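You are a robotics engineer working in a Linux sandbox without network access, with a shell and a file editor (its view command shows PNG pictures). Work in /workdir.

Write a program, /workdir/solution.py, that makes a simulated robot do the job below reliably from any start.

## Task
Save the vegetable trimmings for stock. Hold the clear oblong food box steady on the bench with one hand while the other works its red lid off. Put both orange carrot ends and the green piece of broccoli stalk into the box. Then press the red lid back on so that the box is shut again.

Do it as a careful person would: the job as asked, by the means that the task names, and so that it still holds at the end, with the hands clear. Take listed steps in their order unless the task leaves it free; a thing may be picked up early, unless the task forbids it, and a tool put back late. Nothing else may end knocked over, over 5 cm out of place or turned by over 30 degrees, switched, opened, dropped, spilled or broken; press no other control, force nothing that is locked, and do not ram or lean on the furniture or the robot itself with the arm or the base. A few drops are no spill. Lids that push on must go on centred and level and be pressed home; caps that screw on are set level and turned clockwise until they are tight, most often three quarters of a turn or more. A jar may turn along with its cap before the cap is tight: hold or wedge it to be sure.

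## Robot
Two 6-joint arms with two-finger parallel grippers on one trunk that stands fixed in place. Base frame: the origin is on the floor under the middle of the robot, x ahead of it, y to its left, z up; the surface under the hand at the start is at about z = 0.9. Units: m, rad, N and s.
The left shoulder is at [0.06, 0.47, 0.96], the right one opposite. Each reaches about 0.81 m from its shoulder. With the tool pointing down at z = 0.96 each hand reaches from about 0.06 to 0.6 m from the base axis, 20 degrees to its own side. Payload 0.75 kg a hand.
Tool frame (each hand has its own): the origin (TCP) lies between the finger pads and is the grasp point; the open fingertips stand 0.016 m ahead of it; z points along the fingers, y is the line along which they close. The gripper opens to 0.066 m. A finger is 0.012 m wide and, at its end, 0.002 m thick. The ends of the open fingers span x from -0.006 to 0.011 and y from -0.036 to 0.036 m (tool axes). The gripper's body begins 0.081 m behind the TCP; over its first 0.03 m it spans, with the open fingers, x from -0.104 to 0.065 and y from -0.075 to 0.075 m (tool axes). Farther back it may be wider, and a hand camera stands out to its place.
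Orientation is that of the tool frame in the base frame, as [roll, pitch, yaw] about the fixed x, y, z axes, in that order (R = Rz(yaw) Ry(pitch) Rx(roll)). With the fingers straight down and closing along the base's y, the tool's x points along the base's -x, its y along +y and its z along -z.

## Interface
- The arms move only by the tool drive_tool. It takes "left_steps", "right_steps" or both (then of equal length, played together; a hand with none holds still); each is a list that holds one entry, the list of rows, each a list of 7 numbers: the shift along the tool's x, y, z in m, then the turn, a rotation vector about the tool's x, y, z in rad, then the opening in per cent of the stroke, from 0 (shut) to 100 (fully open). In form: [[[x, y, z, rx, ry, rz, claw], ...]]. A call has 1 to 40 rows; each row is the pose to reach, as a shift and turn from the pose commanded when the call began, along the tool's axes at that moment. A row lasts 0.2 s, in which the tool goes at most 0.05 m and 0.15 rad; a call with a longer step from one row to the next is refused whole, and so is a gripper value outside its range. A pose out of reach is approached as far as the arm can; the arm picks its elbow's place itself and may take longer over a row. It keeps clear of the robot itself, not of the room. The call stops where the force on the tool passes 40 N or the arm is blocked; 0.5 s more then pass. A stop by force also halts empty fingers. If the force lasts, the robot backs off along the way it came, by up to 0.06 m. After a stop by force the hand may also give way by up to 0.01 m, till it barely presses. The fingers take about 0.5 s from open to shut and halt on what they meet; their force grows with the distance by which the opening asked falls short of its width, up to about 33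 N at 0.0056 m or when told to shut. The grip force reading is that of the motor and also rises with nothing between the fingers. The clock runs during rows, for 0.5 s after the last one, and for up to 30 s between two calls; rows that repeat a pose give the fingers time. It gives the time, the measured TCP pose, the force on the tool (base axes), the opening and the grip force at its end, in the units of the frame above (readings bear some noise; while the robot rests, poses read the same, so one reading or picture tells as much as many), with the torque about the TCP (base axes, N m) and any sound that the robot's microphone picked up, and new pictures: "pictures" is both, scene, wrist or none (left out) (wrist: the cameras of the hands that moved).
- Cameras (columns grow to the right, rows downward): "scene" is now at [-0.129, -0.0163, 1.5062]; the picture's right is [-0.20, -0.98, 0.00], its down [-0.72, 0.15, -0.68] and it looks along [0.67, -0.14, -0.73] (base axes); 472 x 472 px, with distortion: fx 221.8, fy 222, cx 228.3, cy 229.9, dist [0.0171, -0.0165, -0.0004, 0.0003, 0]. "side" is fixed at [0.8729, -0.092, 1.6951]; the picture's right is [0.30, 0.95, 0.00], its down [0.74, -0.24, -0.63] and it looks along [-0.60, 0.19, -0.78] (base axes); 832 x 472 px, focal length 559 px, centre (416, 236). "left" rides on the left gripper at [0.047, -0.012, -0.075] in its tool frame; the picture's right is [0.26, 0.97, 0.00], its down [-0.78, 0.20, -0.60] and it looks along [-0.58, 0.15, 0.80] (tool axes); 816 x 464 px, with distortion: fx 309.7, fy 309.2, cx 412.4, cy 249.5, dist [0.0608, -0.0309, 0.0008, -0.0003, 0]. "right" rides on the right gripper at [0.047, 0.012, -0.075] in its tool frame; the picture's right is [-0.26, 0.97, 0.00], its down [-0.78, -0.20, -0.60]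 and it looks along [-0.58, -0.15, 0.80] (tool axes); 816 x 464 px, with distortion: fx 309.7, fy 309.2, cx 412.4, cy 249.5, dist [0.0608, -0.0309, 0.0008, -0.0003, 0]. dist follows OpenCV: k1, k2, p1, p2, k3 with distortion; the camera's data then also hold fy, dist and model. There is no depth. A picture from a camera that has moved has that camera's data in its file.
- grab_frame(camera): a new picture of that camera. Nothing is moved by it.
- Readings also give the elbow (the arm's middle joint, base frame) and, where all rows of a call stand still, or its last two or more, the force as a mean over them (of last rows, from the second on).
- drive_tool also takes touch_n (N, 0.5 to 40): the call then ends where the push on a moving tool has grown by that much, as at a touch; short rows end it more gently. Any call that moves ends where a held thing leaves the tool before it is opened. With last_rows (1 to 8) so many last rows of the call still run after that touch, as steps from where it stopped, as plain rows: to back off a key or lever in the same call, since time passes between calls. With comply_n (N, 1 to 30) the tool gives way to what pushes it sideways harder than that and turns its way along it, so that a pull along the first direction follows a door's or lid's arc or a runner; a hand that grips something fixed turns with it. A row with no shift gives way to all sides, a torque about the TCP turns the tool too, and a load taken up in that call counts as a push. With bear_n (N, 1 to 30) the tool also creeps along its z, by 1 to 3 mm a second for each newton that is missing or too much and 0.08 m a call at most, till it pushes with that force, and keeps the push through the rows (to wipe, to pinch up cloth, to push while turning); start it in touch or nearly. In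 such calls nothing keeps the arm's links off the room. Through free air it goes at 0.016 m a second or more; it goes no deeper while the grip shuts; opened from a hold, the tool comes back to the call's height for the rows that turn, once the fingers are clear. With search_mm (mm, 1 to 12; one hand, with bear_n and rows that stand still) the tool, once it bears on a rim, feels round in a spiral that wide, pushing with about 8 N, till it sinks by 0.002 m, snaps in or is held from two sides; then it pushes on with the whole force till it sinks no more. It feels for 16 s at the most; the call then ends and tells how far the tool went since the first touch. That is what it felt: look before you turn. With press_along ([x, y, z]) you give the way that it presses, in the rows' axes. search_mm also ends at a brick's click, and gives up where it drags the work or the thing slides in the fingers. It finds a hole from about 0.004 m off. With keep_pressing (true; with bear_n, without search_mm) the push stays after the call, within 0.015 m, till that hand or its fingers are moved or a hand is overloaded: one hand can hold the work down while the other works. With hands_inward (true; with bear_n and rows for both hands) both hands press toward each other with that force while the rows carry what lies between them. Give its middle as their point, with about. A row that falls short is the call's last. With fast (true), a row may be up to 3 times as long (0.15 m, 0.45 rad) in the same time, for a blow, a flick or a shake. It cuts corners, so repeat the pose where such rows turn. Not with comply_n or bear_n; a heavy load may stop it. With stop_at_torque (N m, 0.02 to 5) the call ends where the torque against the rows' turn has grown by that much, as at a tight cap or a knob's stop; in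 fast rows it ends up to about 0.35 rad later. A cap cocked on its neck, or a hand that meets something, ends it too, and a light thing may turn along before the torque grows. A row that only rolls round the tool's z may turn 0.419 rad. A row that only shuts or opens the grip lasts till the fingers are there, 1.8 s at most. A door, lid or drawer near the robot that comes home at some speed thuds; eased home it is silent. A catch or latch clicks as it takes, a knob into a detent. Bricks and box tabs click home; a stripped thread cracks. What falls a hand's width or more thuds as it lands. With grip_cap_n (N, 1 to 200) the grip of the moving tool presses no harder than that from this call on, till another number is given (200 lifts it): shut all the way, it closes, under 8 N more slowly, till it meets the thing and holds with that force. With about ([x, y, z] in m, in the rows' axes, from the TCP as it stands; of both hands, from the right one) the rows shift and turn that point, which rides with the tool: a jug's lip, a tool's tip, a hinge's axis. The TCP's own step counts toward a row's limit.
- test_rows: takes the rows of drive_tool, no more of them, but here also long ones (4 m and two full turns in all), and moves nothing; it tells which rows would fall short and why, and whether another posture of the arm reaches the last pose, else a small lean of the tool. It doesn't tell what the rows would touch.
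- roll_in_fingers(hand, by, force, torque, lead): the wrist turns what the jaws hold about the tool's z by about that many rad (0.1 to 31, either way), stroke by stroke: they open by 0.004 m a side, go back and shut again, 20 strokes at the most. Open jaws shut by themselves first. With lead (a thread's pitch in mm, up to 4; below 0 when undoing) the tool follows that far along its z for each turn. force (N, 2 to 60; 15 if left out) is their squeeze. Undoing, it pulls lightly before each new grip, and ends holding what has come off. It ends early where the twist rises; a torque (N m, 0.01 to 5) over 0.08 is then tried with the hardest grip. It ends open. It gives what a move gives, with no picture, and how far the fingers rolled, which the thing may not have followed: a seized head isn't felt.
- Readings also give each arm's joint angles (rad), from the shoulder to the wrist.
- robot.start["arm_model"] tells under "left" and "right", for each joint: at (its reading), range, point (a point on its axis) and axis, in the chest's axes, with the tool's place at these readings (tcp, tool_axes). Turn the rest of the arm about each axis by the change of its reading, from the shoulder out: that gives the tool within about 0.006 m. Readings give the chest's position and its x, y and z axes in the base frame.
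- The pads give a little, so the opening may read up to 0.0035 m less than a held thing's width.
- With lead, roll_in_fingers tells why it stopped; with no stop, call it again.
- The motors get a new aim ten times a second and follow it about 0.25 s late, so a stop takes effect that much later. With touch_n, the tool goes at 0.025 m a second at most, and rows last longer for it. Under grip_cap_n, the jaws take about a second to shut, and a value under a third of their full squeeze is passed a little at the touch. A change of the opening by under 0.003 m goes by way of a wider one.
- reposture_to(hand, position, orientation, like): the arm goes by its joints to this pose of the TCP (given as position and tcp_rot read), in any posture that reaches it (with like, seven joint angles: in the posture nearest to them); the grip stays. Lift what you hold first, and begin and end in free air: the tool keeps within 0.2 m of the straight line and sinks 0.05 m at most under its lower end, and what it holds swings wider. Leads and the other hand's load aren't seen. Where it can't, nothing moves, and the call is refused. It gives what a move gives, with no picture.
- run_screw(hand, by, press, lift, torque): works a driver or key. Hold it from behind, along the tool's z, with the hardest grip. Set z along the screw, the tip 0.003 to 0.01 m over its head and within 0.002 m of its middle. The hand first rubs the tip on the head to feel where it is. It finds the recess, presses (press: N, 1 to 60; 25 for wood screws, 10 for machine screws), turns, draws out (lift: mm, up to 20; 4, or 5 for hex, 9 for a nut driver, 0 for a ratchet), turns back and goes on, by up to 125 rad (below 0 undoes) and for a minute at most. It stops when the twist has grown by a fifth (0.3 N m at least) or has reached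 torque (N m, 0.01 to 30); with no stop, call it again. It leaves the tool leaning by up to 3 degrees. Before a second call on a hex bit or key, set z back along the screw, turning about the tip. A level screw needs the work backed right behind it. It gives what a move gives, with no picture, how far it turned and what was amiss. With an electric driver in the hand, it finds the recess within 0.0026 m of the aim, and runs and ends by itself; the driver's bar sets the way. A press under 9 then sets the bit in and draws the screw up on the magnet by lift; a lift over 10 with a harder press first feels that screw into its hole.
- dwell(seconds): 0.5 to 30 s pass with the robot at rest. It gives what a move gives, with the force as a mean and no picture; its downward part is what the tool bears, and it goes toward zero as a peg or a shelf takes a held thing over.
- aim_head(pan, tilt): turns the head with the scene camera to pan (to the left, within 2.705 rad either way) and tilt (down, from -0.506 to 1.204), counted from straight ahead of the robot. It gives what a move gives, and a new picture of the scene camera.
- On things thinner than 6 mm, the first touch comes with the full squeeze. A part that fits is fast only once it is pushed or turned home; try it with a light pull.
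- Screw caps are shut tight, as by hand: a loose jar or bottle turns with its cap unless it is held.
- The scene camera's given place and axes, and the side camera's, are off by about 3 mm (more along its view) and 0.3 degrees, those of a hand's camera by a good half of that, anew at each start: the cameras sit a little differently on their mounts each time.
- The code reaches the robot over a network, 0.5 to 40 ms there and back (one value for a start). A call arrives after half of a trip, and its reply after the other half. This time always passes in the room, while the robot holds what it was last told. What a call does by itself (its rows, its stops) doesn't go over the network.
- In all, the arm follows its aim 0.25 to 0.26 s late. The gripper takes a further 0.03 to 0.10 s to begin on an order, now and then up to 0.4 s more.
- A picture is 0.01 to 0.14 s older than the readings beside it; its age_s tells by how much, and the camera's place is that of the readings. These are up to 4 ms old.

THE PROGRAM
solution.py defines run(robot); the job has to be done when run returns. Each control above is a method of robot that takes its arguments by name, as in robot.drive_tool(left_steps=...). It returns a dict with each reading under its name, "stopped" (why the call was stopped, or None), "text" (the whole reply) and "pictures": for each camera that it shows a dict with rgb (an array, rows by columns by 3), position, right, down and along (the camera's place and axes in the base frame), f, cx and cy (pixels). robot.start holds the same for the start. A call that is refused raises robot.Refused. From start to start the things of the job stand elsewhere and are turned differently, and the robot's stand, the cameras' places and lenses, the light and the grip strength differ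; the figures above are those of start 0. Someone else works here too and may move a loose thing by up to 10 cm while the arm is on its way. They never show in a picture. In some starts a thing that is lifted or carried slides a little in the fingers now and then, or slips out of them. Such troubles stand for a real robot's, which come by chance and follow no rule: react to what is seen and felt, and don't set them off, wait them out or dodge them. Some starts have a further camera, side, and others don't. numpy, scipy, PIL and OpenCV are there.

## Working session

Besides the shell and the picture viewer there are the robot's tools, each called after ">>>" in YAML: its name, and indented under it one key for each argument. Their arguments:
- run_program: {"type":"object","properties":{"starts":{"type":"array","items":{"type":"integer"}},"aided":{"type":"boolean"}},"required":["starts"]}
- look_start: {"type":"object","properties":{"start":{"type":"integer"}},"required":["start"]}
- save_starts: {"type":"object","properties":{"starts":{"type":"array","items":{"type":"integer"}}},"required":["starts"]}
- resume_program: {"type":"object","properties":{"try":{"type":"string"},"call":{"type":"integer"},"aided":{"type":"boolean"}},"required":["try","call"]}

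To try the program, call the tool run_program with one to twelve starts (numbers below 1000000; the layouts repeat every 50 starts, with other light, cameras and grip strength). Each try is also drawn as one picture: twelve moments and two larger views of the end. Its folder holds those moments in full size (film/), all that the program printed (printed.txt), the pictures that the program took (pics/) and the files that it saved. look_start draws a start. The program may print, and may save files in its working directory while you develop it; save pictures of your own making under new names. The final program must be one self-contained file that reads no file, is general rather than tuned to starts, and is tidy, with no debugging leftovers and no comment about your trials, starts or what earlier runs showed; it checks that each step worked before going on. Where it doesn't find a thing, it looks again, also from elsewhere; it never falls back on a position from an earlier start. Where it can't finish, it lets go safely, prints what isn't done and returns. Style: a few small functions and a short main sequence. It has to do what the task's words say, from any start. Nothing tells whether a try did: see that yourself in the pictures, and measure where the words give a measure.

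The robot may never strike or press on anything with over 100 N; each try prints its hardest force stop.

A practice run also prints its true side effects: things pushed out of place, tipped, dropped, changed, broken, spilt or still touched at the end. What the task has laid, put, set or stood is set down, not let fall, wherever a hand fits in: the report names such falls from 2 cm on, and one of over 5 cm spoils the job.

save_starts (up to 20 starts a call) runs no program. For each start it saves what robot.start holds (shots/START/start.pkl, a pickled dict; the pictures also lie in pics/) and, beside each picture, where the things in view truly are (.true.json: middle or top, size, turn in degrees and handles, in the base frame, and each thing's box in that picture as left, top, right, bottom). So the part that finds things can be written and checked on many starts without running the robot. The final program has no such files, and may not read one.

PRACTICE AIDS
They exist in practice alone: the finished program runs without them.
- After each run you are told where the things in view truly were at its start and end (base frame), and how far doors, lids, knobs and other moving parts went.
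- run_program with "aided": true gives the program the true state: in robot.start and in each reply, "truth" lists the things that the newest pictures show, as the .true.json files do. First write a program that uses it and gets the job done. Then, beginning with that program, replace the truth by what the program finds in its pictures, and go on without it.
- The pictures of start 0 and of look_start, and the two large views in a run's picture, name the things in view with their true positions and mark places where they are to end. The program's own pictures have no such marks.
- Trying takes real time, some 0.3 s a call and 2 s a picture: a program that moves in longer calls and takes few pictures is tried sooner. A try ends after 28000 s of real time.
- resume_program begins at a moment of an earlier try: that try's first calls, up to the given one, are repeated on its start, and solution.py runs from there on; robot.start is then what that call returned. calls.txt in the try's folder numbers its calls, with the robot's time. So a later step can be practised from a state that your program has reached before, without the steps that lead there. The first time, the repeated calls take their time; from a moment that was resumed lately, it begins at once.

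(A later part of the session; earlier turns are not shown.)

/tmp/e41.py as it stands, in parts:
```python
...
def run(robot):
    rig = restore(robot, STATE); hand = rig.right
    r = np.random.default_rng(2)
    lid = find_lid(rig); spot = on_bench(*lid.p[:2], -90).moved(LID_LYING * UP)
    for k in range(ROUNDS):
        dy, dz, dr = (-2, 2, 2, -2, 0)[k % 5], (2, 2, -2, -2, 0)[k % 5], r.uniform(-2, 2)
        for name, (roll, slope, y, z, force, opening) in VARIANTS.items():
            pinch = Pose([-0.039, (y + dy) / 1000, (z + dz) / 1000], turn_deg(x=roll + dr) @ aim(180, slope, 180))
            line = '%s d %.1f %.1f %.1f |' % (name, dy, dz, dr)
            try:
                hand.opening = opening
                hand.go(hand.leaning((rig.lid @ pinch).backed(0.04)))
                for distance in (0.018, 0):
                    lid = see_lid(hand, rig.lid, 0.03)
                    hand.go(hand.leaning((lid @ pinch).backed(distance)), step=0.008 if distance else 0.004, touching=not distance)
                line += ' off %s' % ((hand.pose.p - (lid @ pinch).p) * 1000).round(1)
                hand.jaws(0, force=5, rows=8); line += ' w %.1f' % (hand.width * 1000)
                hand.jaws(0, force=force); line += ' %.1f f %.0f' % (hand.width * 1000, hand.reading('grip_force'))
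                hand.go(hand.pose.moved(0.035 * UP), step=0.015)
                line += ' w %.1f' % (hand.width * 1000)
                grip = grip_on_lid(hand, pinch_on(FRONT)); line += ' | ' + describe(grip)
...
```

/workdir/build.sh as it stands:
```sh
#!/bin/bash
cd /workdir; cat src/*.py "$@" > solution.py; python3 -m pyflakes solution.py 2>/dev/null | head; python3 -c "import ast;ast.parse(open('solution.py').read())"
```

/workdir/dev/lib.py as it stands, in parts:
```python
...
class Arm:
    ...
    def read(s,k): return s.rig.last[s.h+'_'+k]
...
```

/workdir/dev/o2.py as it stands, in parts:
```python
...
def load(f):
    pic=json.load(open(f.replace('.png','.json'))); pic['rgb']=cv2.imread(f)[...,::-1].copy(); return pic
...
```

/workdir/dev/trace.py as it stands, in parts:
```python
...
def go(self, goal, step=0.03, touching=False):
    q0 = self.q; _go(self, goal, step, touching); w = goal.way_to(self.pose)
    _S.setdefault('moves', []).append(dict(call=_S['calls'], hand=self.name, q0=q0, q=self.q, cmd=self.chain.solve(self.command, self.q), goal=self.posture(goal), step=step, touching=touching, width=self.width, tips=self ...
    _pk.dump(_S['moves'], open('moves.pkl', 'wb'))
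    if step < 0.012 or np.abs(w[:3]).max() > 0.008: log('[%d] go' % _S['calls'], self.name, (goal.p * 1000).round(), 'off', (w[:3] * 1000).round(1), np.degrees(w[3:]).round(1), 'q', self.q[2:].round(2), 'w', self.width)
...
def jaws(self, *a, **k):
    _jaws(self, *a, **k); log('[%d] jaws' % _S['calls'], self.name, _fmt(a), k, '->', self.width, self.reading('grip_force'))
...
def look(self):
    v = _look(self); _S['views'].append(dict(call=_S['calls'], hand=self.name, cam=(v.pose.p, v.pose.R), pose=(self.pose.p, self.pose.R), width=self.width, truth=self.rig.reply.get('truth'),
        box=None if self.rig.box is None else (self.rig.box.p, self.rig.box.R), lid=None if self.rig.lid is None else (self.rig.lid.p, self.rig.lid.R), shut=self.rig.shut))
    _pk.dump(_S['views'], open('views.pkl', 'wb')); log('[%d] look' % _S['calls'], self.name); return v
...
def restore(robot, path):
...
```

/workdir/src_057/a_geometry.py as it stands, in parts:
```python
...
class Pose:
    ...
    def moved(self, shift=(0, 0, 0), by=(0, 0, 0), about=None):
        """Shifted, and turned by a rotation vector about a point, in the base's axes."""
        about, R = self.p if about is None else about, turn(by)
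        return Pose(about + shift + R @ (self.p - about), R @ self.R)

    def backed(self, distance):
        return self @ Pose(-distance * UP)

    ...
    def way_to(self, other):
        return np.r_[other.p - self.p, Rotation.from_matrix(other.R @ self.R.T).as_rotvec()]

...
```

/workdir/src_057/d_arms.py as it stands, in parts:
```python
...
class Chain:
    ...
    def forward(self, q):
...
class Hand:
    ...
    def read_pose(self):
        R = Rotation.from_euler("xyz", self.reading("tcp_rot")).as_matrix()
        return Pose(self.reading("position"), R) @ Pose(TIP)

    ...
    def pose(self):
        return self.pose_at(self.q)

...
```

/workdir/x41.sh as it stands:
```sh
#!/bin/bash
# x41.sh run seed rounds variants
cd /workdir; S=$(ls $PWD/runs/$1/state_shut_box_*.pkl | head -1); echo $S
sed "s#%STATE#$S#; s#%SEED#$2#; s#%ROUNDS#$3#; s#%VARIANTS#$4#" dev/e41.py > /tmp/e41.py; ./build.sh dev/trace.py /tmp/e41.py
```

>>> resume_program:
  try: "runs/065_start355"
  call: 201
  aided: true

```text
start 355: the program ran to its end; ended at 297 s after 9 calls; force stops 0; side effects: food box/cap is still touched; picture: runs/066_start355/film.png
truly, at the start (base frame, m): food box middle [0.31, -0.183, 0.93], turned -90.0 degrees; carrot end middle [0.476, -0.167, 0.908], turned -33.0 degrees; broccoli stalk middle [0.399, 0.079, 0.909], turned -65.0 degrees; carrot end middle [0.376, -0.052, 0.908], turned 65.0 degrees; lid middle [0.31, -0.183, 0.959], turned -90.0 degrees; worn scouring pad middle [0.55, 0.45, 0.905]; sponge middle [0.535, 0.257, 0.916]; coffee mug middle [0.53, -0.473, 0.947], turned 110.0 degrees
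truly, at the end (base frame, m): food box middle [0.312, -0.188, 0.93], turned -89.0 degrees; carrot end middle [0.307, -0.145, 0.912], turned -79.0 degrees; broccoli stalk middle [0.318, -0.19, 0.913], turned 88.0 degrees; carrot end middle [0.305, -0.233, 0.912], turned 20.0 degrees; lid middle [0.319, -0.426, 0.942], turned -91.0 degrees; coffee mug middle [0.53, -0.473, 0.947], turned 110.0 degrees; worn scouring pad middle [0.55, 0.45, 0.905]; saucepan middle [0.647, -0.418, 0.949], turned 115.0 degrees; sponge middle [0.535, 0.257, 0.916]; saucepan lid middle [0.682, -0.493, 1.015], turned 115.0 degrees
truly, parts that move: left cupboard door turns from 0 (shut) to 95 (open) degrees: 0 at the start, 0 to 0 on the way, 0 at the end
before 287.9 None [0.2775, -0.3948, 0.933] [2.765, -0.44, 1.658] 0.0336 0.2 [([0.329, -0.425, 0.918], -90.0, 0)]
soft 291.6 None [0.277, -0.3946, 0.9311] [2.77, -0.44, 1.658] 0.0115 4.1 [([0.322, -0.425, 0.926], -91.0, 21)]
hard 292.8 None [0.2769, -0.3944, 0.9311] [2.772, -0.44, 1.654] 0.0107 33.2 [([0.322, -0.425, 0.926], -91.0, 21)]
up 293.5 None [0.2758, -0.3943, 0.9312] [2.782, -0.44, 1.648] 0.0107 32.9 [([0.321, -0.426, 0.926], -91.0, 21)]
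up 294.2 None [0.2734, -0.3944, 0.932] [2.798, -0.442, 1.642] 0.0107 32.6 [([0.318, -0.426, 0.926], -91.0, 20)]
up 294.9 None [0.2739, -0.3944, 0.9363] [2.798, -0.44, 1.642] 0.0107 33.0 [([0.319, -0.426, 0.93], -91.0, 20)]
up 295.7 None [0.2739, -0.3936, 0.9402] [2.796, -0.441, 1.648] 0.0107 33.3 [([0.319, -0.425, 0.934], -91.0, 20)]
up 296.4 None [0.274, -0.3944, 0.9434] [2.797, -0.441, 1.647] 0.0107 33.3 [([0.319, -0.425, 0.938], -91.0, 20)]
up 297.1 None [0.2736, -0.3944, 0.9477] [2.798, -0.442, 1.644] 0.0107 32.9 [([0.319, -0.426, 0.942], -91.0, 20)]
```

```bash
cd /workdir && cat > solution.py <<'E'
import numpy as np
from scipy.spatial.transform import Rotation as Ro
def run(robot):
    def show(tag,r):
        T=[t for t in r.get('truth',[]) if t['name']=='lid']
        print(tag,round(r['time'],1),r['stopped'],r['right_position'],r['right_tcp_rot'],r['right_grip_width'],r['right_grip_force'],[(t['centre'],t['yaw'],t['tilt']) for t in T])
    Z=[0,0,0,0,0,0,0]
    r=robot.drive_tool(right_steps=[[Z]*8],grip_cap_n=5); show('soft',r)
    r=robot.drive_tool(right_steps=[[Z]*3],grip_cap_n=200); show('hard',r)
    R=Ro.from_euler('xyz',r['right_tcp_rot']).as_matrix(); up=R.T@[0,0,0.014]
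    r=robot.drive_tool(right_steps=[[[*(up*(i+1)).tolist(),0,0,0,0] for i in range(3)]],pictures='wrist'); show('up',r)
    for k in range(3):
        r=robot.drive_tool(right_steps=[[[*up.tolist(),0,0,0,0]]],pictures='wrist'); show('up',r)
E
ls -la runs/065_start355 | head -20
```

```text
total 1232
drwxr-xr-x   4 agent agent    4096 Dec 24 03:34 .
drwxr-xr-x 199 agent agent    4096 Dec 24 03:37 ..
-rw-r--r--   1 agent agent   10220 Jan  1  1970 calls.txt
drwxr-xr-x   2 agent agent    4096 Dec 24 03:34 film
-rw-r--r--   1 agent agent 1051481 Jan  1  1970 film.png
-rw-r--r--   1 agent agent   16224 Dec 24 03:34 log.txt
-rw-r--r--   1 agent agent   59476 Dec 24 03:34 moves.pkl
drwxr-xr-x   2 agent agent    4096 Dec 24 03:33 pics
-rw-r--r--   1 agent agent    2050 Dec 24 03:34 printed.txt
-rw-r--r--   1 agent agent   65314 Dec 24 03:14 solution.py
-rw-r--r--   1 agent agent   29956 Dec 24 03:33 views.pkl
```

>>> resume_program:
  try: "runs/065_start355"
  call: 201
  aided: true

```text
start 355: the program ran to its end; ended at 296 s after 6 calls; force stops 0; side effects: food box/cap is still touched; picture: runs/067_start355/film.png
truly, at the start (base frame, m): food box middle [0.31, -0.183, 0.93], turned -90.0 degrees; carrot end middle [0.476, -0.167, 0.908], turned -33.0 degrees; broccoli stalk middle [0.399, 0.079, 0.909], turned -65.0 degrees; carrot end middle [0.376, -0.052, 0.908], turned 65.0 degrees; lid middle [0.31, -0.183, 0.959], turned -90.0 degrees; worn scouring pad middle [0.55, 0.45, 0.905]; sponge middle [0.535, 0.257, 0.916]; coffee mug middle [0.53, -0.473, 0.947], turned 110.0 degrees
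truly, at the end (base frame, m): food box middle [0.312, -0.188, 0.93], turned -89.0 degrees; carrot end middle [0.307, -0.145, 0.912], turned -79.0 degrees; broccoli stalk middle [0.318, -0.19, 0.913], turned 88.0 degrees; carrot end middle [0.305, -0.233, 0.912], turned 20.0 degrees; lid middle [0.32, -0.426, 1.001], turned -91.0 degrees; coffee mug middle [0.53, -0.473, 0.947], turned 110.0 degrees; worn scouring pad middle [0.55, 0.45, 0.905]; sponge middle [0.535, 0.257, 0.916]; saucepan middle [0.647, -0.418, 0.949], turned 115.0 degrees; saucepan lid middle [0.682, -0.493, 1.015], turned 115.0 degrees
truly, parts that move: left cupboard door turns from 0 (shut) to 95 (open) degrees: 0 at the start, 0 to 0 on the way, 0 at the end
soft 291.4 None [0.277, -0.3945, 0.9312] [2.77, -0.44, 1.658] 0.0115 3.9 [([0.322, -0.425, 0.926], -91.0, 21)]
hard 292.5 None [0.2769, -0.3943, 0.9311] [2.772, -0.44, 1.656] 0.0107 32.8 [([0.322, -0.425, 0.926], -91.0, 21)]
up 293.6 None [0.2752, -0.3942, 0.9661] [2.798, -0.442, 1.644] 0.0107 33.3 [([0.32, -0.426, 0.96], -91.0, 20)]
up 294.4 None [0.2744, -0.3943, 0.98] [2.798, -0.442, 1.644] 0.0107 32.7 [([0.32, -0.426, 0.974], -91.0, 20)]
up 295.1 None [0.2749, -0.3945, 0.994] [2.798, -0.441, 1.642] 0.0107 32.6 [([0.32, -0.426, 0.988], -91.0, 20)]
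up 295.9 None [0.275, -0.3943, 1.0073] [2.798, -0.442, 1.647] 0.0107 33.3 [([0.32, -0.426, 1.001], -91.0, 20)]
```

```bash
cd /workdir && python3 - <<'E'
import pickle,numpy as np
np.set_printoptions(precision=1,suppress=True,linewidth=200)
M=pickle.load(open('runs/065_start355/moves.pkl','rb'))
for m in M:
    if 5<m['call']<26: print(m['call'],'dq',(m['q']-m['q0'])*1e3,'cmd-q',(m['cmd']-m['q'])*1e3,'sag',m['sag']*1e3,m['tips']*1e3,m['width'])
E
cat > /tmp/e42.py <<'E'

def run(robot):
    rig = restore(robot, '/workdir/runs/057_start355/state_shut_box_180.pkl'); hand = rig.right
    m = [m for m in _pk.load(open('/workdir/runs/065_start355/moves.pkl', 'rb')) if m['call'] == 21][0]
    hand.sag, hand.command = m['sag'], hand.chain.forward(m['cmd'])[0]
    hand.jaws(0, force=5, rows=8); hand.jaws(0)
    drive = hand.drive
    def spy(poses, **k):
        for p in poses: print('cmd', (hand.read_pose().way_to(p) * [1000, 1000, 1000, 57, 57, 57]).round(1))
        drive(poses, **k)
    print('now', (hand.read_pose().way_to(hand.command) * [1000, 1000, 1000, 57, 57, 57]).round(1))
    hand.drive = spy
    hand.go(hand.pose.moved(0.035 * UP), step=0.015)
    print(hand.width, rig.reply['time']); hand.look(); print([t for t in rig.reply['truth'] if t['name'] == 'lid'])
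E
./build.sh dev/trace.py /tmp/e42.py
```

```text
6 dq [  71.3   50.4   52.2   36.9 -134.9    2.8] cmd-q [  8.5  -6.9  13.5  -9.1 -17.    6.1] sag [  5.3 -18.9   5.5 -11.3 -12.7   8.5] [ 270.9 -391.8  932.8] 0.03
8 dq [ 56.1  43.1  24.6  27.4 -99.4 -17.3] cmd-q [  8.5   2.   14.1  -9.6 -18.    6.3] sag [  5.3 -18.9   5.5 -11.3 -12.7   8.5] [ 277.9 -384.6  920.5] 0.03
11 dq [ -3.3 -83.2 -86.5 -72.2 130.6 120. ] cmd-q [  4.9 -17.4  -5.7 -12.2  -6.4   4.5] sag [  5.3  -5.4   2.3 -10.  -10.7   2.1] [ 277.  -384.6  954.6] 0.0107
13 dq [   8.2  303.6 -190.4  -80.5  223.6  130.4] cmd-q [  8.9  10.  -11.6 -15.6   0.   15.4] sag [  5.7  -2.   -3.6 -13.4  -4.3  13. ] [ 280.6 -384.9  938.8] 0.0107
14 dq [  2.   31.2  22.6  10.2 -39.1 -26. ] cmd-q [  7.2  11.5  11.4 -11.9 -20.7  15.1] sag [  5.7  -2.   -3.6 -13.4  -4.3  13. ] [ 280.7 -384.2  926. ] 0.0107
16 dq [ -95.   -55.6 -118.1  -41.4  197.4    3.8] cmd-q [  4.2 -21.9  -6.6 -14.1  -1.5  10.3] sag [  5.7  -2.   -3.6 -13.4  -4.3  13. ] [ 281.7 -406.3  966.9] 0.0197
17 dq [ -70.4 -321.   299.6  135.1 -264.4 -245.8] cmd-q [  7.7 -24.1  13.7  -8.3 -19.8   7. ] sag [ 10.9 -12.1   5.7 -10.5 -15.5   9.4] [ 262.6 -403.4  953. ] 0.0336
19 dq [  81.2   57.9   41.1   24.4 -128.5    7.7] cmd-q [ 17.6   0.8   8.2 -13.3 -22.5  17.2] sag [ 14.4 -11.2   0.2 -15.5 -18.2  14.8] [ 270.4 -393.3  933.4] 0.0336
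21 dq [  66.4   55.4   20.9   23.5 -109.3    2.6] cmd-q [ 14.6   4.5   8.9 -14.  -17.4  10.9] sag [ 14.4 -11.2   0.2 -15.5 -18.2  14.8] [ 279.1 -385.6  919.7] 0.0336
24 dq [ -3.1 -76.2 -94.  -72.3 126.6 113. ] cmd-q [ 12.6 -16.5  -3.5 -16.3  -8.2  17.6] sag [ 14.4  -4.5   4.5 -14.1 -12.5  15.2] [ 281.1 -386.2  956.5] 0.0
```

>>> resume_program:
  try: "runs/065_start355"
  call: 201
  aided: true

```text
start 355: the program ran to its end; ended at 294 s after 4 calls; force stops 0; side effects: food box/cap is still touched; picture: runs/068_start355/film.png
truly, at the start (base frame, m): food box middle [0.31, -0.183, 0.93], turned -90.0 degrees; carrot end middle [0.476, -0.167, 0.908], turned -33.0 degrees; broccoli stalk middle [0.399, 0.079, 0.909], turned -65.0 degrees; carrot end middle [0.376, -0.052, 0.908], turned 65.0 degrees; lid middle [0.31, -0.183, 0.959], turned -90.0 degrees; worn scouring pad middle [0.55, 0.45, 0.905]; sponge middle [0.535, 0.257, 0.916]; coffee mug middle [0.53, -0.473, 0.947], turned 110.0 degrees
truly, at the end (base frame, m): food box middle [0.312, -0.188, 0.93], turned -89.0 degrees; carrot end middle [0.307, -0.145, 0.912], turned -79.0 degrees; broccoli stalk middle [0.318, -0.19, 0.913], turned 88.0 degrees; carrot end middle [0.305, -0.233, 0.912], turned 20.0 degrees; lid middle [0.324, -0.427, 0.964], turned -92.0 degrees; coffee mug middle [0.53, -0.473, 0.947], turned 110.0 degrees; worn scouring pad middle [0.55, 0.45, 0.905]; saucepan middle [0.647, -0.418, 0.949], turned 115.0 degrees; sponge middle [0.535, 0.257, 0.916]; saucepan lid middle [0.682, -0.493, 1.015], turned 115.0 degrees; plastic tumbler middle [0.715, -0.303, 0.946], turned -90.0 degrees
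truly, parts that move: left cupboard door turns from 0 (shut) to 95 (open) degrees: 0 at the start, 0 to 0 on the way, 0 at the end
now [-1.4 -0.9 -2.9 -0.8 -0.1  0.2]
cmd [ 4.2 -2.  18.3 -0.9 -1.9 -0.3]
cmd [ 3.9 -1.9 30.1 -0.9 -1.9 -0.3]
cmd [ 3.6 -1.8 41.9 -0.8 -2.  -0.3]
0.0107 293.9
[{'name': 'lid', 'centre': [0.324, -0.427, 0.964], 'size': [0.17, 0.098, 0.017], 'yaw': -92.0, 'tilt': 22, 'foot_top_z': [0.938, 0.99]}]
```

```bash
cd /workdir && for d in runs/04[3-9]_* runs/05[0-8]_*; do [ -f $d/printed.txt ] && grep -H -E 'slip|left the tool|lost|dropp' $d/printed.txt | cut -c6-140; done; ls -d runs/04[3-9]_* runs/05[0-8]_* | wc -l
```

```text
043_start150/printed.txt:fill_box: injected slip
043_start150/printed.txt:fill_box: injected slip
043_start151/printed.txt:fill_box: injected slip
043_start151/printed.txt:fill_box: injected slip
043_start151/printed.txt:fill_box: injected slip
043_start158/printed.txt:open_box: a move was stopped in row 4 (left hand): the held thing left the tool; the commanded pose is now the
043_start158/printed.txt:fill_box: injected slip
043_start158/printed.txt:fill_box: injected slip
043_start158/printed.txt:fill_box: injected slip
043_start160/printed.txt:fill_box: injected slip
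043_start160/printed.txt:fill_box: injected slip
043_start160/printed.txt:fill_box: injected slip
043_start161/printed.txt:fill_box: injected slip
043_start161/printed.txt:fill_box: injected slip
043_start161/printed.txt:fill_box: injected slip
043_start169/printed.txt:fill_box: injected slip
043_start169/printed.txt:fill_box: injected slip
043_start169/printed.txt:fill_box: injected slip
043_start176/printed.txt:fill_box: injected slip
043_start176/printed.txt:fill_box: injected slip
043_start176/printed.txt:fill_box: injected slip
043_start184/printed.txt:open_box: a move was stopped in row 1 (left hand): the held thing left the tool; the commanded pose is now the
043_start184/printed.txt:let_go: a move was stopped in row 3 (left hand): the held thing left the tool; the commanded pose is now the m
043_start184/printed.txt:open_box: a move was stopped in row 4 (left hand): the held thing left the tool; the commanded pose is now the
043_start184/printed.txt:fill_box: injected slip
043_start184/printed.txt:fill_box: injected slip
043_start184/printed.txt:fill_box: injected slip
045_start208/printed.txt:fill_box: a move was stopped in row 8 (right hand): the held thing left the tool; the commanded pose is now th
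046_start69/printed.txt:open_box: a move was stopped in row 6 (right hand): the held thing left the tool; the commanded pose is now the
049_start204/printed.txt:fill_box: a move was stopped in row 8 (right hand): the held thing left the tool; the commanded pose is now th
049_start204/printed.txt:fill_box: a move was stopped in row 8 (right hand): the held thing left the tool; the commanded pose is now th
050_start214/printed.txt:fill_box: a move was stopped in row 8 (right hand): the held thing left the tool; the commanded pose is now th
054_start266/printed.txt:shut_box: the lid has slipped out
054_start266/printed.txt:let_go: a move was stopped in row 1 (right hand): the held thing left the tool; the commanded pose is now the 
056_start307/printed.txt:shut_box: the lid has slipped out
056_start307/printed.txt:let_go: a move was stopped in row 1 (right hand): the held thing left the tool; the commanded pose is now the 
056_start317/printed.txt:fill_box: a move was stopped in row 8 (right hand): the held thing left the tool; the commanded pose is now th
056_start318/printed.txt:open_box: a move was stopped in row 6 (right hand): the held thing left the tool; the commanded pose is now th
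056_start318/printed.txt:shut_box: a move was stopped in row 6 (right hand): the held thing left the tool; the commanded pose is now th
057_start214/printed.txt:shut_box: a move was stopped in row 2 (right hand): the held thing left the tool; the commanded pose is now th
057_start369/printed.txt:shut_box: the lid has slipped out
057_start369/printed.txt:let_go: a move was stopped in row 1 (right hand): the held thing left the tool; the commanded pose is now the 
058_start44/printed.txt:shut_box: a move was stopped in row 3 (right hand): the held thing left the tool; the commanded pose is now the
96
```

```bash
cd /workdir && ls -d src_*; diff src_045/g_lid.py src/g_lid.py; diff src_045/d_arms.py src/d_arms.py; for r in 056_start307 057_start369 056_start318 057_start214; do grep -B1 -A7 't28.9' runs/$r/log.txt >/dev/null; awk '/t28.9/{c++} c==1' runs/$r/log.txt | sed -n '8,16p' | sed 's/TRUE.*| lid/TRUE lid/' | cut -c1-190; echo; done
```

```text
src_041
src_045
src_053
src_054
src_057
24c24,25
<     return np.vstack([(lid @ hold_on(side)).backed(distance) @ hand_points(STROKE) for distance in (0, 0.01, 0.02, 0.03)])
---
>     hold, points = lid @ hold_on(side), hand_points(STROKE)
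>     return np.vstack([hold.backed(distance) @ points for distance in (0, 0.01, 0.02, 0.03)])
37c38,39
<         side = max(ease, key=lambda side: 30 * min(ease[side], 0.06) - len(in_the_way(stock, lid, side)) - 9 * (ease[side] < 0))
---
>         side = best_first((30 * min(room, 0.06) - 9 * (room < 0) - len(in_the_way(stock, lid, side)), side)
>                           for side, room in ease.items())[0]
114c116
<         spot = parking_place(rig, Stock([], [], bench_room(rig.overview(), rig.box)), LOOSE_PINCH)
---
>         spot = parking_place(rig, Stock([], [], bench_room(rig.overview(), rig.home)), LOOSE_PINCH)
131a134
>     see_box_at_home(rig)
133d135
<     see_box(rig)
139c141,142
<     check(not (contents and seen) or any(nearest(contents, thing.pose, 0.012) for thing in seen), "the box has been moved")
---
>     if contents and seen:
>         check(any(nearest(contents, thing.pose, 0.012) for thing in seen), "the box has been moved")
167a171,172
>     see_box_at_home(rig)
>     check(rig.shut, "the lid has come off again")
78c78,79
<         return Pose(self.reading("position"), Rotation.from_euler("xyz", self.reading("tcp_rot")).as_matrix()) @ Pose(TIP)
---
>         R = Rotation.from_euler("xyz", self.reading("tcp_rot")).as_matrix()
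>         return Pose(self.reading("position"), R) @ Pose(TIP)
122,125c123,126
<             steps += [before.moved(*np.split(way * (i + 1) / count, 2)) for i in range(count)]
<         for first in range(0, len(steps), 40):
<             part, tcp = steps[first:first + 40], self.command @ Pose(-TIP)
<             rows = [[*Pose().way_to(tcp.inverse() @ step @ Pose(-TIP)).tolist(), 100 * self.opening / STROKE] for step in part]
---
>             steps += before.stages_to(after, count)
>         for index in range(0, len(steps), 40):
>             part, tcp, claw = steps[index:index + 40], self.command @ Pose(-TIP), 100 * self.opening / STROKE
>             rows = [[*Pose().way_to(tcp.inverse() @ step @ Pose(-TIP)).tolist(), claw] for step in part]
135,139c136,139
<         way, swing = start.way_to(goal), end - self.q
<         count = 1 + int(max(np.linalg.norm(way[:3]) / step, np.abs(swing).max() / 0.11))
<         path = []
<         for share in np.arange(1, count + 1) / count:
<             q, pose = self.q + swing * share + self.errors[:6], start.moved(*np.split(way * share, 2))
---
>         swing, path = end - self.q, []
>         count = 1 + int(max(np.linalg.norm(goal.p - start.p) / step, np.abs(swing).max() / 0.11))
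>         for index, pose in enumerate(start.stages_to(goal, count), 1):
>             q = self.q + swing * index / count + self.errors[:6]
159c159
<             self.sag = np.where(np.abs(self.q - start) > 0.004, lag - signs * band,
---
>             self.sag = np.where((self.q - start) * signs > 0.004, lag - signs * band,
161a162,171
>     def feel_down(self, goal):
>         """Goes down in short stages, and back up if something that was not seen holds the hand up."""
>         start, sag = self.pose, self.sag
>         for stage in start.stages_to(goal, 1 + int(abs(goal.p[2] - start.p[2]) / 0.013)):
>             self.go(stage, step=0.008)
>             if self.pose.p[2] > stage.p[2] + 0.008:
>                 self.sag = sag
>                 self.go(start, step=0.008, touching=True)
>                 raise Trouble(f"something is in the way of the {self.name} hand")
> 
178c188,189
<             fit = fit_edges(view, finger_edges, leaves_dark, pose, [0.002] * 3 + [0.004] * 3, (20, 12, 6, 3), view.pose.p)
---
>             spread = [0.002] * 3 + [0.004] * 3
>             fit = fit_edges(view, finger_edges, leaves_dark, pose, spread, (20, 12, 6, 3), view.pose.p)
183c194
<             view.hide(pose @ np.vstack(finger_corners(side, self.width, (0, 0.03, 0.06))))
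---
>             view.hide(pose @ np.vstack(finger_corners(side, self.width, (0, 0.03, 0.06, 0.08))))
229a241
>         self.home = None     # where the box stood at first
      [194] look right
      = fit_lid [ 383.8 -418.4  928. ] y-90.1 t0.4 
      [195] go right [ 339. -379.  922.] off [-0.1  1.2  1.1] [ 0.2 -0.1  0. ] q [2.41 0.6  0.87 1.13] w 0.03
      [196] jaws right 0 {'force': 5, 'rows': 8} -> 0.0118 7.1
      [197] jaws right 0 {} -> 0.0111 32.9
    !! TROUBLE the lid has slipped out
> let_go 
     [199] ** stopped in row 1 (right hand): the held thing left the tool; the commanded pose is now the measured one []
  !! TROUBLE a move was stopped in row 1 (right hand): the held thing left the tool; the commanded pose is now the measured one

      [165] look right
      = fit_lid [ 329.5 -432.8  927.7] y-89.2 t0.2 
      [166] go right [ 284. -394.  922.] off [0.9 0.2 0.8] [-0.  -0.4  0.4] q [2.55 0.6  0.97 1.13] w 0.0299
      [167] jaws right 0 {'force': 5, 'rows': 8} -> 0.012 5.5
      [168] jaws right 0 {} -> 0.011 28.5
    !! TROUBLE the lid has slipped out
> let_go 
     [170] ** stopped in row 1 (right hand): the held thing left the tool; the commanded pose is now the measured one []
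  !! TROUBLE a move was stopped in row 1 (right hand): the held thing left the tool; the commanded pose is now the measured one

      [197] look right
      = fit_lid [ 317.7 -423.9  928.1] y-87.5 t0.7 
      [198] go right [ 272. -387.  922.] off [1.1 0.2 0.4] [-0.1 -0.6  0.4] q [2.57 0.52 0.96 1.19] w 0.03
      [199] jaws right 0 {'force': 5, 'rows': 8} -> 0.0192 4.1
      [200] jaws right 0 {} -> 0.0106 33.1
       [201] ** stopped in row 6 (right hand): the held thing left the tool; the commanded pose is now the measured one []
    !! TROUBLE a move was stopped in row 6 (right hand): the held thing left the tool; the commanded pose is now the measured one
> let_go 
  [203] jaws right 0.009 {} -> 0.008 0.1

      [268] look right
      = fit_lid [ 322.  -307.7  926.5] y-89.4 t1.3 
      [269] go right [ 277. -269.  922.] off [0.6 0.6 0.2] [ 0.1 -0.1 -0.2] q [2.48 0.52 0.67 1.71] w 0.03
      [270] jaws right 0 {'force': 5, 'rows': 8} -> 0.0116 9.1
      [271] jaws right 0 {} -> 0.0111 28.1
       [273] TRUE lid [ 325 -307  996] y-90 t12
    [273] look right
    = fit_lid [ 320.9 -309.7 1012.7] y-90.5 t11.6 
    = grip_on_lid [-39.3 -43.2  -1.3] y-178.1 t23.7 
```

```bash
cd /workdir; python3 - <<'E'
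s=open('/workdir/dev/e41.py').read()
s=s.replace("(-2, 2, 2, -2, 0)[k % 5], (2, 2, -2, -2, 0)[k % 5]","(-1.5, 1.5, 1.5, -1.5, 0)[k % 5], (2, 2, -1, 2, 0)[k % 5]")
s=s.replace("backed(0.04)))\n                for distance in (0.018, 0):","backed(0.02)), step=0.012)\n                for distance in (0,):")
open('/workdir/dev/e41.py','w').write(s)
E
./x41.sh 057_start355 3 20 "dict(V=(22,85,-45,-12.5,200,.03))"
```

```text
/workdir/runs/057_start355/state_shut_box_180.pkl
```

>>> resume_program:
  try: "runs/057_start355"
  call: 180

```text
start 355: the program ran to its end; ended at 655 s after 256 calls; force stops 1, the hardest at 40 N; side effects: none; picture: runs/069_start355/film.png
truly, at the start (base frame, m): food box middle [0.31, -0.183, 0.93], turned -90.0 degrees; carrot end middle [0.476, -0.167, 0.908], turned -33.0 degrees; broccoli stalk middle [0.399, 0.079, 0.909], turned -65.0 degrees; carrot end middle [0.376, -0.052, 0.908], turned 65.0 degrees; lid middle [0.31, -0.183, 0.959], turned -90.0 degrees; worn scouring pad middle [0.55, 0.45, 0.905]; sponge middle [0.535, 0.257, 0.916]; coffee mug middle [0.53, -0.473, 0.947], turned 110.0 degrees
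truly, at the end (base frame, m): food box middle [0.312, -0.188, 0.93], turned -89.0 degrees; carrot end middle [0.307, -0.145, 0.912], turned -79.0 degrees; broccoli stalk middle [0.318, -0.19, 0.913], turned 88.0 degrees; carrot end middle [0.305, -0.233, 0.912], turned 20.0 degrees; lid middle [0.333, -0.421, 0.918], turned -81.0 degrees; coffee mug middle [0.53, -0.473, 0.947], turned 110.0 degrees; worn scouring pad middle [0.55, 0.45, 0.905]; saucepan middle [0.647, -0.418, 0.949], turned 115.0 degrees; sponge middle [0.535, 0.257, 0.916]; saucepan lid middle [0.682, -0.493, 1.015], turned 115.0 degrees; plastic tumbler middle [0.715, -0.303, 0.946], turned -90.0 degrees
truly, parts that move: left cupboard door turns from 0 (shut) to 95 (open) degrees: 0 at the start, 0 to 0 on the way, 0 at the end; dial turns from 0 (shut) to 355 (open) degrees: 0 at the start, 0 to 0 on the way, 0 at the end
V d -1.5 2.0 -1.7 | off [0.4 0.  1.5] w 11.5 10.9 f 33 w 10.9 | out -3.5 in -3.9 rel -2.2 x -38.6 w 10.9
V d 1.5 2.0 -1.1 | off [0.9 1.1 2. ] w 11.5 10.9 f 33 w 10.9 | out -2.5 in -2.9 rel -1.7 x -39.4 w 10.7
V d 1.5 -1.0 1.2 | off [-1.1  0.2 -0.6] w 11.8 10.9 f 32 w 10.9 | out -1.1 in -1.2 rel -0.6 x -39.8 w 10.9
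V d -1.5 2.0 0.3 | off [-0.1  0.6 -1.4] w 11.3 10.7 f 33 w 10.7 | out -25.3 in -22.2 rel 16.2 x -36.6 w 10.9 FAIL a move was stopped in row 5 (right hand): the force on the tool passed its limit at 40 N (the readings are from after the stop); the commanded pose is now the measured one
V d 0.0 0.0 -1.6 | off [0.7 1.7 3.6] w 11.8 10.9 f 33 w 10.7 | out -2.9 in -3.2 rel -1.5 x -40.0 w 10.7
V d -1.5 2.0 -0.3 | off [ 0.2  0.1 -1.9] w 11.8 10.9 f 33 w 10.7 FAIL the lid is not where it should be
V d 1.5 2.0 -0.1 | off [0.1 0.7 2.1] w 11.5 10.7 f 33 w 10.7 | out -1.9 in -2.2 rel -1.6 x -38.4 w 10.7
V d 1.5 -1.0 -1.4 | off [ 2.  -0.3  4.2] w 11.5 10.9 f 33 w 10.7 | out -1.9 in -2.2 rel -1.6 x -38.5 w 10.7
V d -1.5 2.0 0.9 | off [-1.3 -0.3 -0.8] w 11.5 10.9 f 33 w 10.7 | out -1.5 in -1.6 rel -0.9 x -38.8 w 10.7
V d 0.0 0.0 -1.5 | off [-0.3  0.3 -0.7] w 12.2 11.1 f 31 w 10.9 FAIL the lid is not where it should be
V d -1.5 2.0 -0.4 | off [1.2 0.6 1.4] w 11.5 10.9 f 33 w 0.0 FAIL the lid has slipped out
V d 1.5 2.0 0.1 | off [ 0.5 -0.5  1.7] w 19.3 11.1 f 33 w 11.1 | out -0.2 in 0.2 rel 2.2 x -38.5 w 10.9
V d 1.5 -1.0 -0.3 | off [ 1.9 -0.4  4.4] w 12.0 10.9 f 32 w 10.9 | out -2.5 in -2.6 rel -0.5 x -37.7 w 10.9
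V d -1.5 2.0 0.3 | off [ 0.2 -0.6  0.9] w 11.3 10.7 f 34 w 10.7 FAIL the lid is not where it should be
V d 0.0 0.0 1.0 | off [2.4 0.4 2.4] w 11.3 10.7 f 33 w 10.7 | out -2.7 in -2.8 rel -0.4 x -38.8 w 10.7
V d -1.5 2.0 1.8 | off [ 0.5 -0.1  0.4] w 11.5 10.7 f 33 w 10.7 FAIL the lid is not where it should be
V d 1.5 2.0 -0.9 | off [1.2 0.6 0.9] w 18.3 10.7 f 33 w 10.7 | out -1.4 in -1.5 rel -0.2 x -39.0 w 10.7
V d 1.5 -1.0 0.6 | off [-0.1 -0.4  0.8] w 11.8 10.9 f 33 w 10.7 FAIL the lid is not where it should be
V d -1.5 2.0 0.8 | off [1.  0.7 1.6] w 11.5 10.9 f 33 w 10.7 FAIL the lid is not where it should be
V d 0.0 0.0 -0.8 | off [0.2 0.3 2.9] w 11.8 10.9 f 33 w 10.9 | out -2.8 in -3.1 rel -1.8 x -39.4 w 10.7
```

```bash
cd /workdir; python3 - <<'E'
s=open('/workdir/dev/e41.py').read()
s=s.replace("(2, 2, -1, 2, 0)[k % 5]","(1.5, 1.5, -1.5, -1.5, 0)[k % 5]")
open('/workdir/dev/e41.py','w').write(s)
E
./x41.sh 057_start355 4 20 "dict(D=(22,65,-44.5,-13,200,.03))"
```

```text
/workdir/runs/057_start355/state_shut_box_180.pkl
```

>>> resume_program:
  try: "runs/057_start355"
  call: 180

```text
start 355: the program ran to its end; ended at 631 s after 229 calls; force stops 0; side effects: none; picture: runs/070_start355/film.png
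truly, at the start (base frame, m): food box middle [0.31, -0.183, 0.93], turned -90.0 degrees; carrot end middle [0.476, -0.167, 0.908], turned -33.0 degrees; broccoli stalk middle [0.399, 0.079, 0.909], turned -65.0 degrees; carrot end middle [0.376, -0.052, 0.908], turned 65.0 degrees; lid middle [0.31, -0.183, 0.959], turned -90.0 degrees; worn scouring pad middle [0.55, 0.45, 0.905]; sponge middle [0.535, 0.257, 0.916]; coffee mug middle [0.53, -0.473, 0.947], turned 110.0 degrees
truly, at the end (base frame, m): food box middle [0.312, -0.188, 0.93], turned -89.0 degrees; carrot end middle [0.307, -0.145, 0.912], turned -79.0 degrees; broccoli stalk middle [0.318, -0.19, 0.913], turned 88.0 degrees; carrot end middle [0.305, -0.233, 0.912], turned 20.0 degrees; lid middle [0.326, -0.424, 0.918], turned -91.0 degrees; coffee mug middle [0.53, -0.473, 0.947], turned 110.0 degrees; worn scouring pad middle [0.55, 0.45, 0.905]; saucepan middle [0.647, -0.418, 0.949], turned 115.0 degrees; sponge middle [0.535, 0.257, 0.916]; saucepan lid middle [0.682, -0.493, 1.015], turned 115.0 degrees
truly, parts that move: left cupboard door turns from 0 (shut) to 95 (open) degrees: 0 at the start, 0 to 0 on the way, 0 at the end
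D d -1.5 1.5 1.8 | off [ 0.6  1.1 -0.7] w 11.5 10.9 f 33 w 10.9 | out -4.3 in -3.9 rel 1.9 x -38.3 w 10.9
D d 1.5 1.5 0.0 | off [0.6 1.8 0.2] w 11.5 10.9 f 33 w 10.7 | out -5.2 in -4.9 rel 1.3 x -38.3 w 10.7
D d 1.5 -1.5 1.9 | off [0.4 1.  2.2] w 12.0 11.1 f 31 w 10.9 | out -4.6 in -4.0 rel 2.7 x -37.0 w 10.9
D d -1.5 -1.5 -1.7 | off [ 1.7 -0.1  1.3] w 12.6 10.7 f 32 w 10.7 | out -5.4 in -5.2 rel 1.0 x -34.9 w 10.7
D d 0.0 0.0 0.4 | off [1.4 1.5 1.4] w 11.5 10.7 f 33 w 10.7 | out -4.9 in -4.6 rel 1.9 x -39.0 w 10.7
D d -1.5 1.5 -0.5 | off [ 0.6  1.6 -0.4] w 11.5 10.7 f 33 w 10.7 | out -5.2 in -5.0 rel 0.9 x -38.1 w 10.7
D d 1.5 1.5 1.2 | off [2.9 1.3 3.6] w 11.5 10.9 f 33 w 10.9 | out -4.4 in -4.1 rel 1.8 x -38.4 w 10.9
D d 1.5 -1.5 -1.3 | off [0.3 1.2 3.1] w 11.5 10.7 f 34 w 10.7 | out -4.7 in -4.5 rel 0.9 x -36.4 w 10.7
D d -1.5 -1.5 1.5 | off [0.1 0.9 3.4] w 25.6 0.0 f 26 w 0.0 FAIL the lid has slipped out
D d 0.0 0.0 0.2 | off [-1.2  1.2 -0.8] w 12.2 10.7 f 30 w 10.7 | out -4.7 in -4.6 rel 0.5 x -38.5 w 10.7
D d -1.5 1.5 1.6 | off [-1.1  2.  -1.1] w 11.5 10.9 f 33 w 10.9 | out -4.2 in -3.9 rel 1.7 x -38.1 w 10.7
D d 1.5 1.5 -0.1 | off [2.  2.8 3.8] w 11.3 10.7 f 29 w 10.7 | out -4.4 in -4.3 rel 0.8 x -38.4 w 10.7
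D d 1.5 -1.5 -0.3 | off [0.1 0.9 1.1] w 11.5 10.7 f 33 w 10.7 | out -4.9 in -4.7 rel 0.9 x -36.2 w 10.7
D d -1.5 -1.5 1.2 | off [ 2.  -0.4  3.5] w 0.0 0.0 f 0 w 0.0 FAIL the lid has slipped out
D d 0.0 0.0 1.9 | off [1.3 1.9 4.1] w 11.5 10.9 f 34 w 10.9 | out -4.3 in -4.1 rel 1.1 x -38.7 w 10.9
D d -1.5 1.5 -0.5 | off [-0.5 -0.3  1.5] w 11.5 10.7 f 33 w 10.7 | out -4.3 in -4.2 rel 0.8 x -37.0 w 10.7
D d 1.5 1.5 1.9 | off [2.9 0.4 3.5] w 12.0 10.7 f 32 w 10.7 | out -4.6 in -4.1 rel 2.7 x -38.4 w 10.7
D d 1.5 -1.5 1.7 | off [ 0.6 -0.1  1.6] w 11.5 10.9 f 33 w 10.9 | out -4.9 in -4.3 rel 2.7 x -35.7 w 10.9
D d -1.5 -1.5 -1.3 | off [0.8 0.9 1.6] w 11.3 10.7 f 33 w 10.7 | out -5.0 in -4.8 rel 1.0 x -35.2 w 10.7
D d 0.0 0.0 0.4 | off [0.4 0.5 1.2] w 11.8 10.9 f 33 w 10.7 | out -5.1 in -4.8 rel 1.3 x -38.1 w 10.7
```

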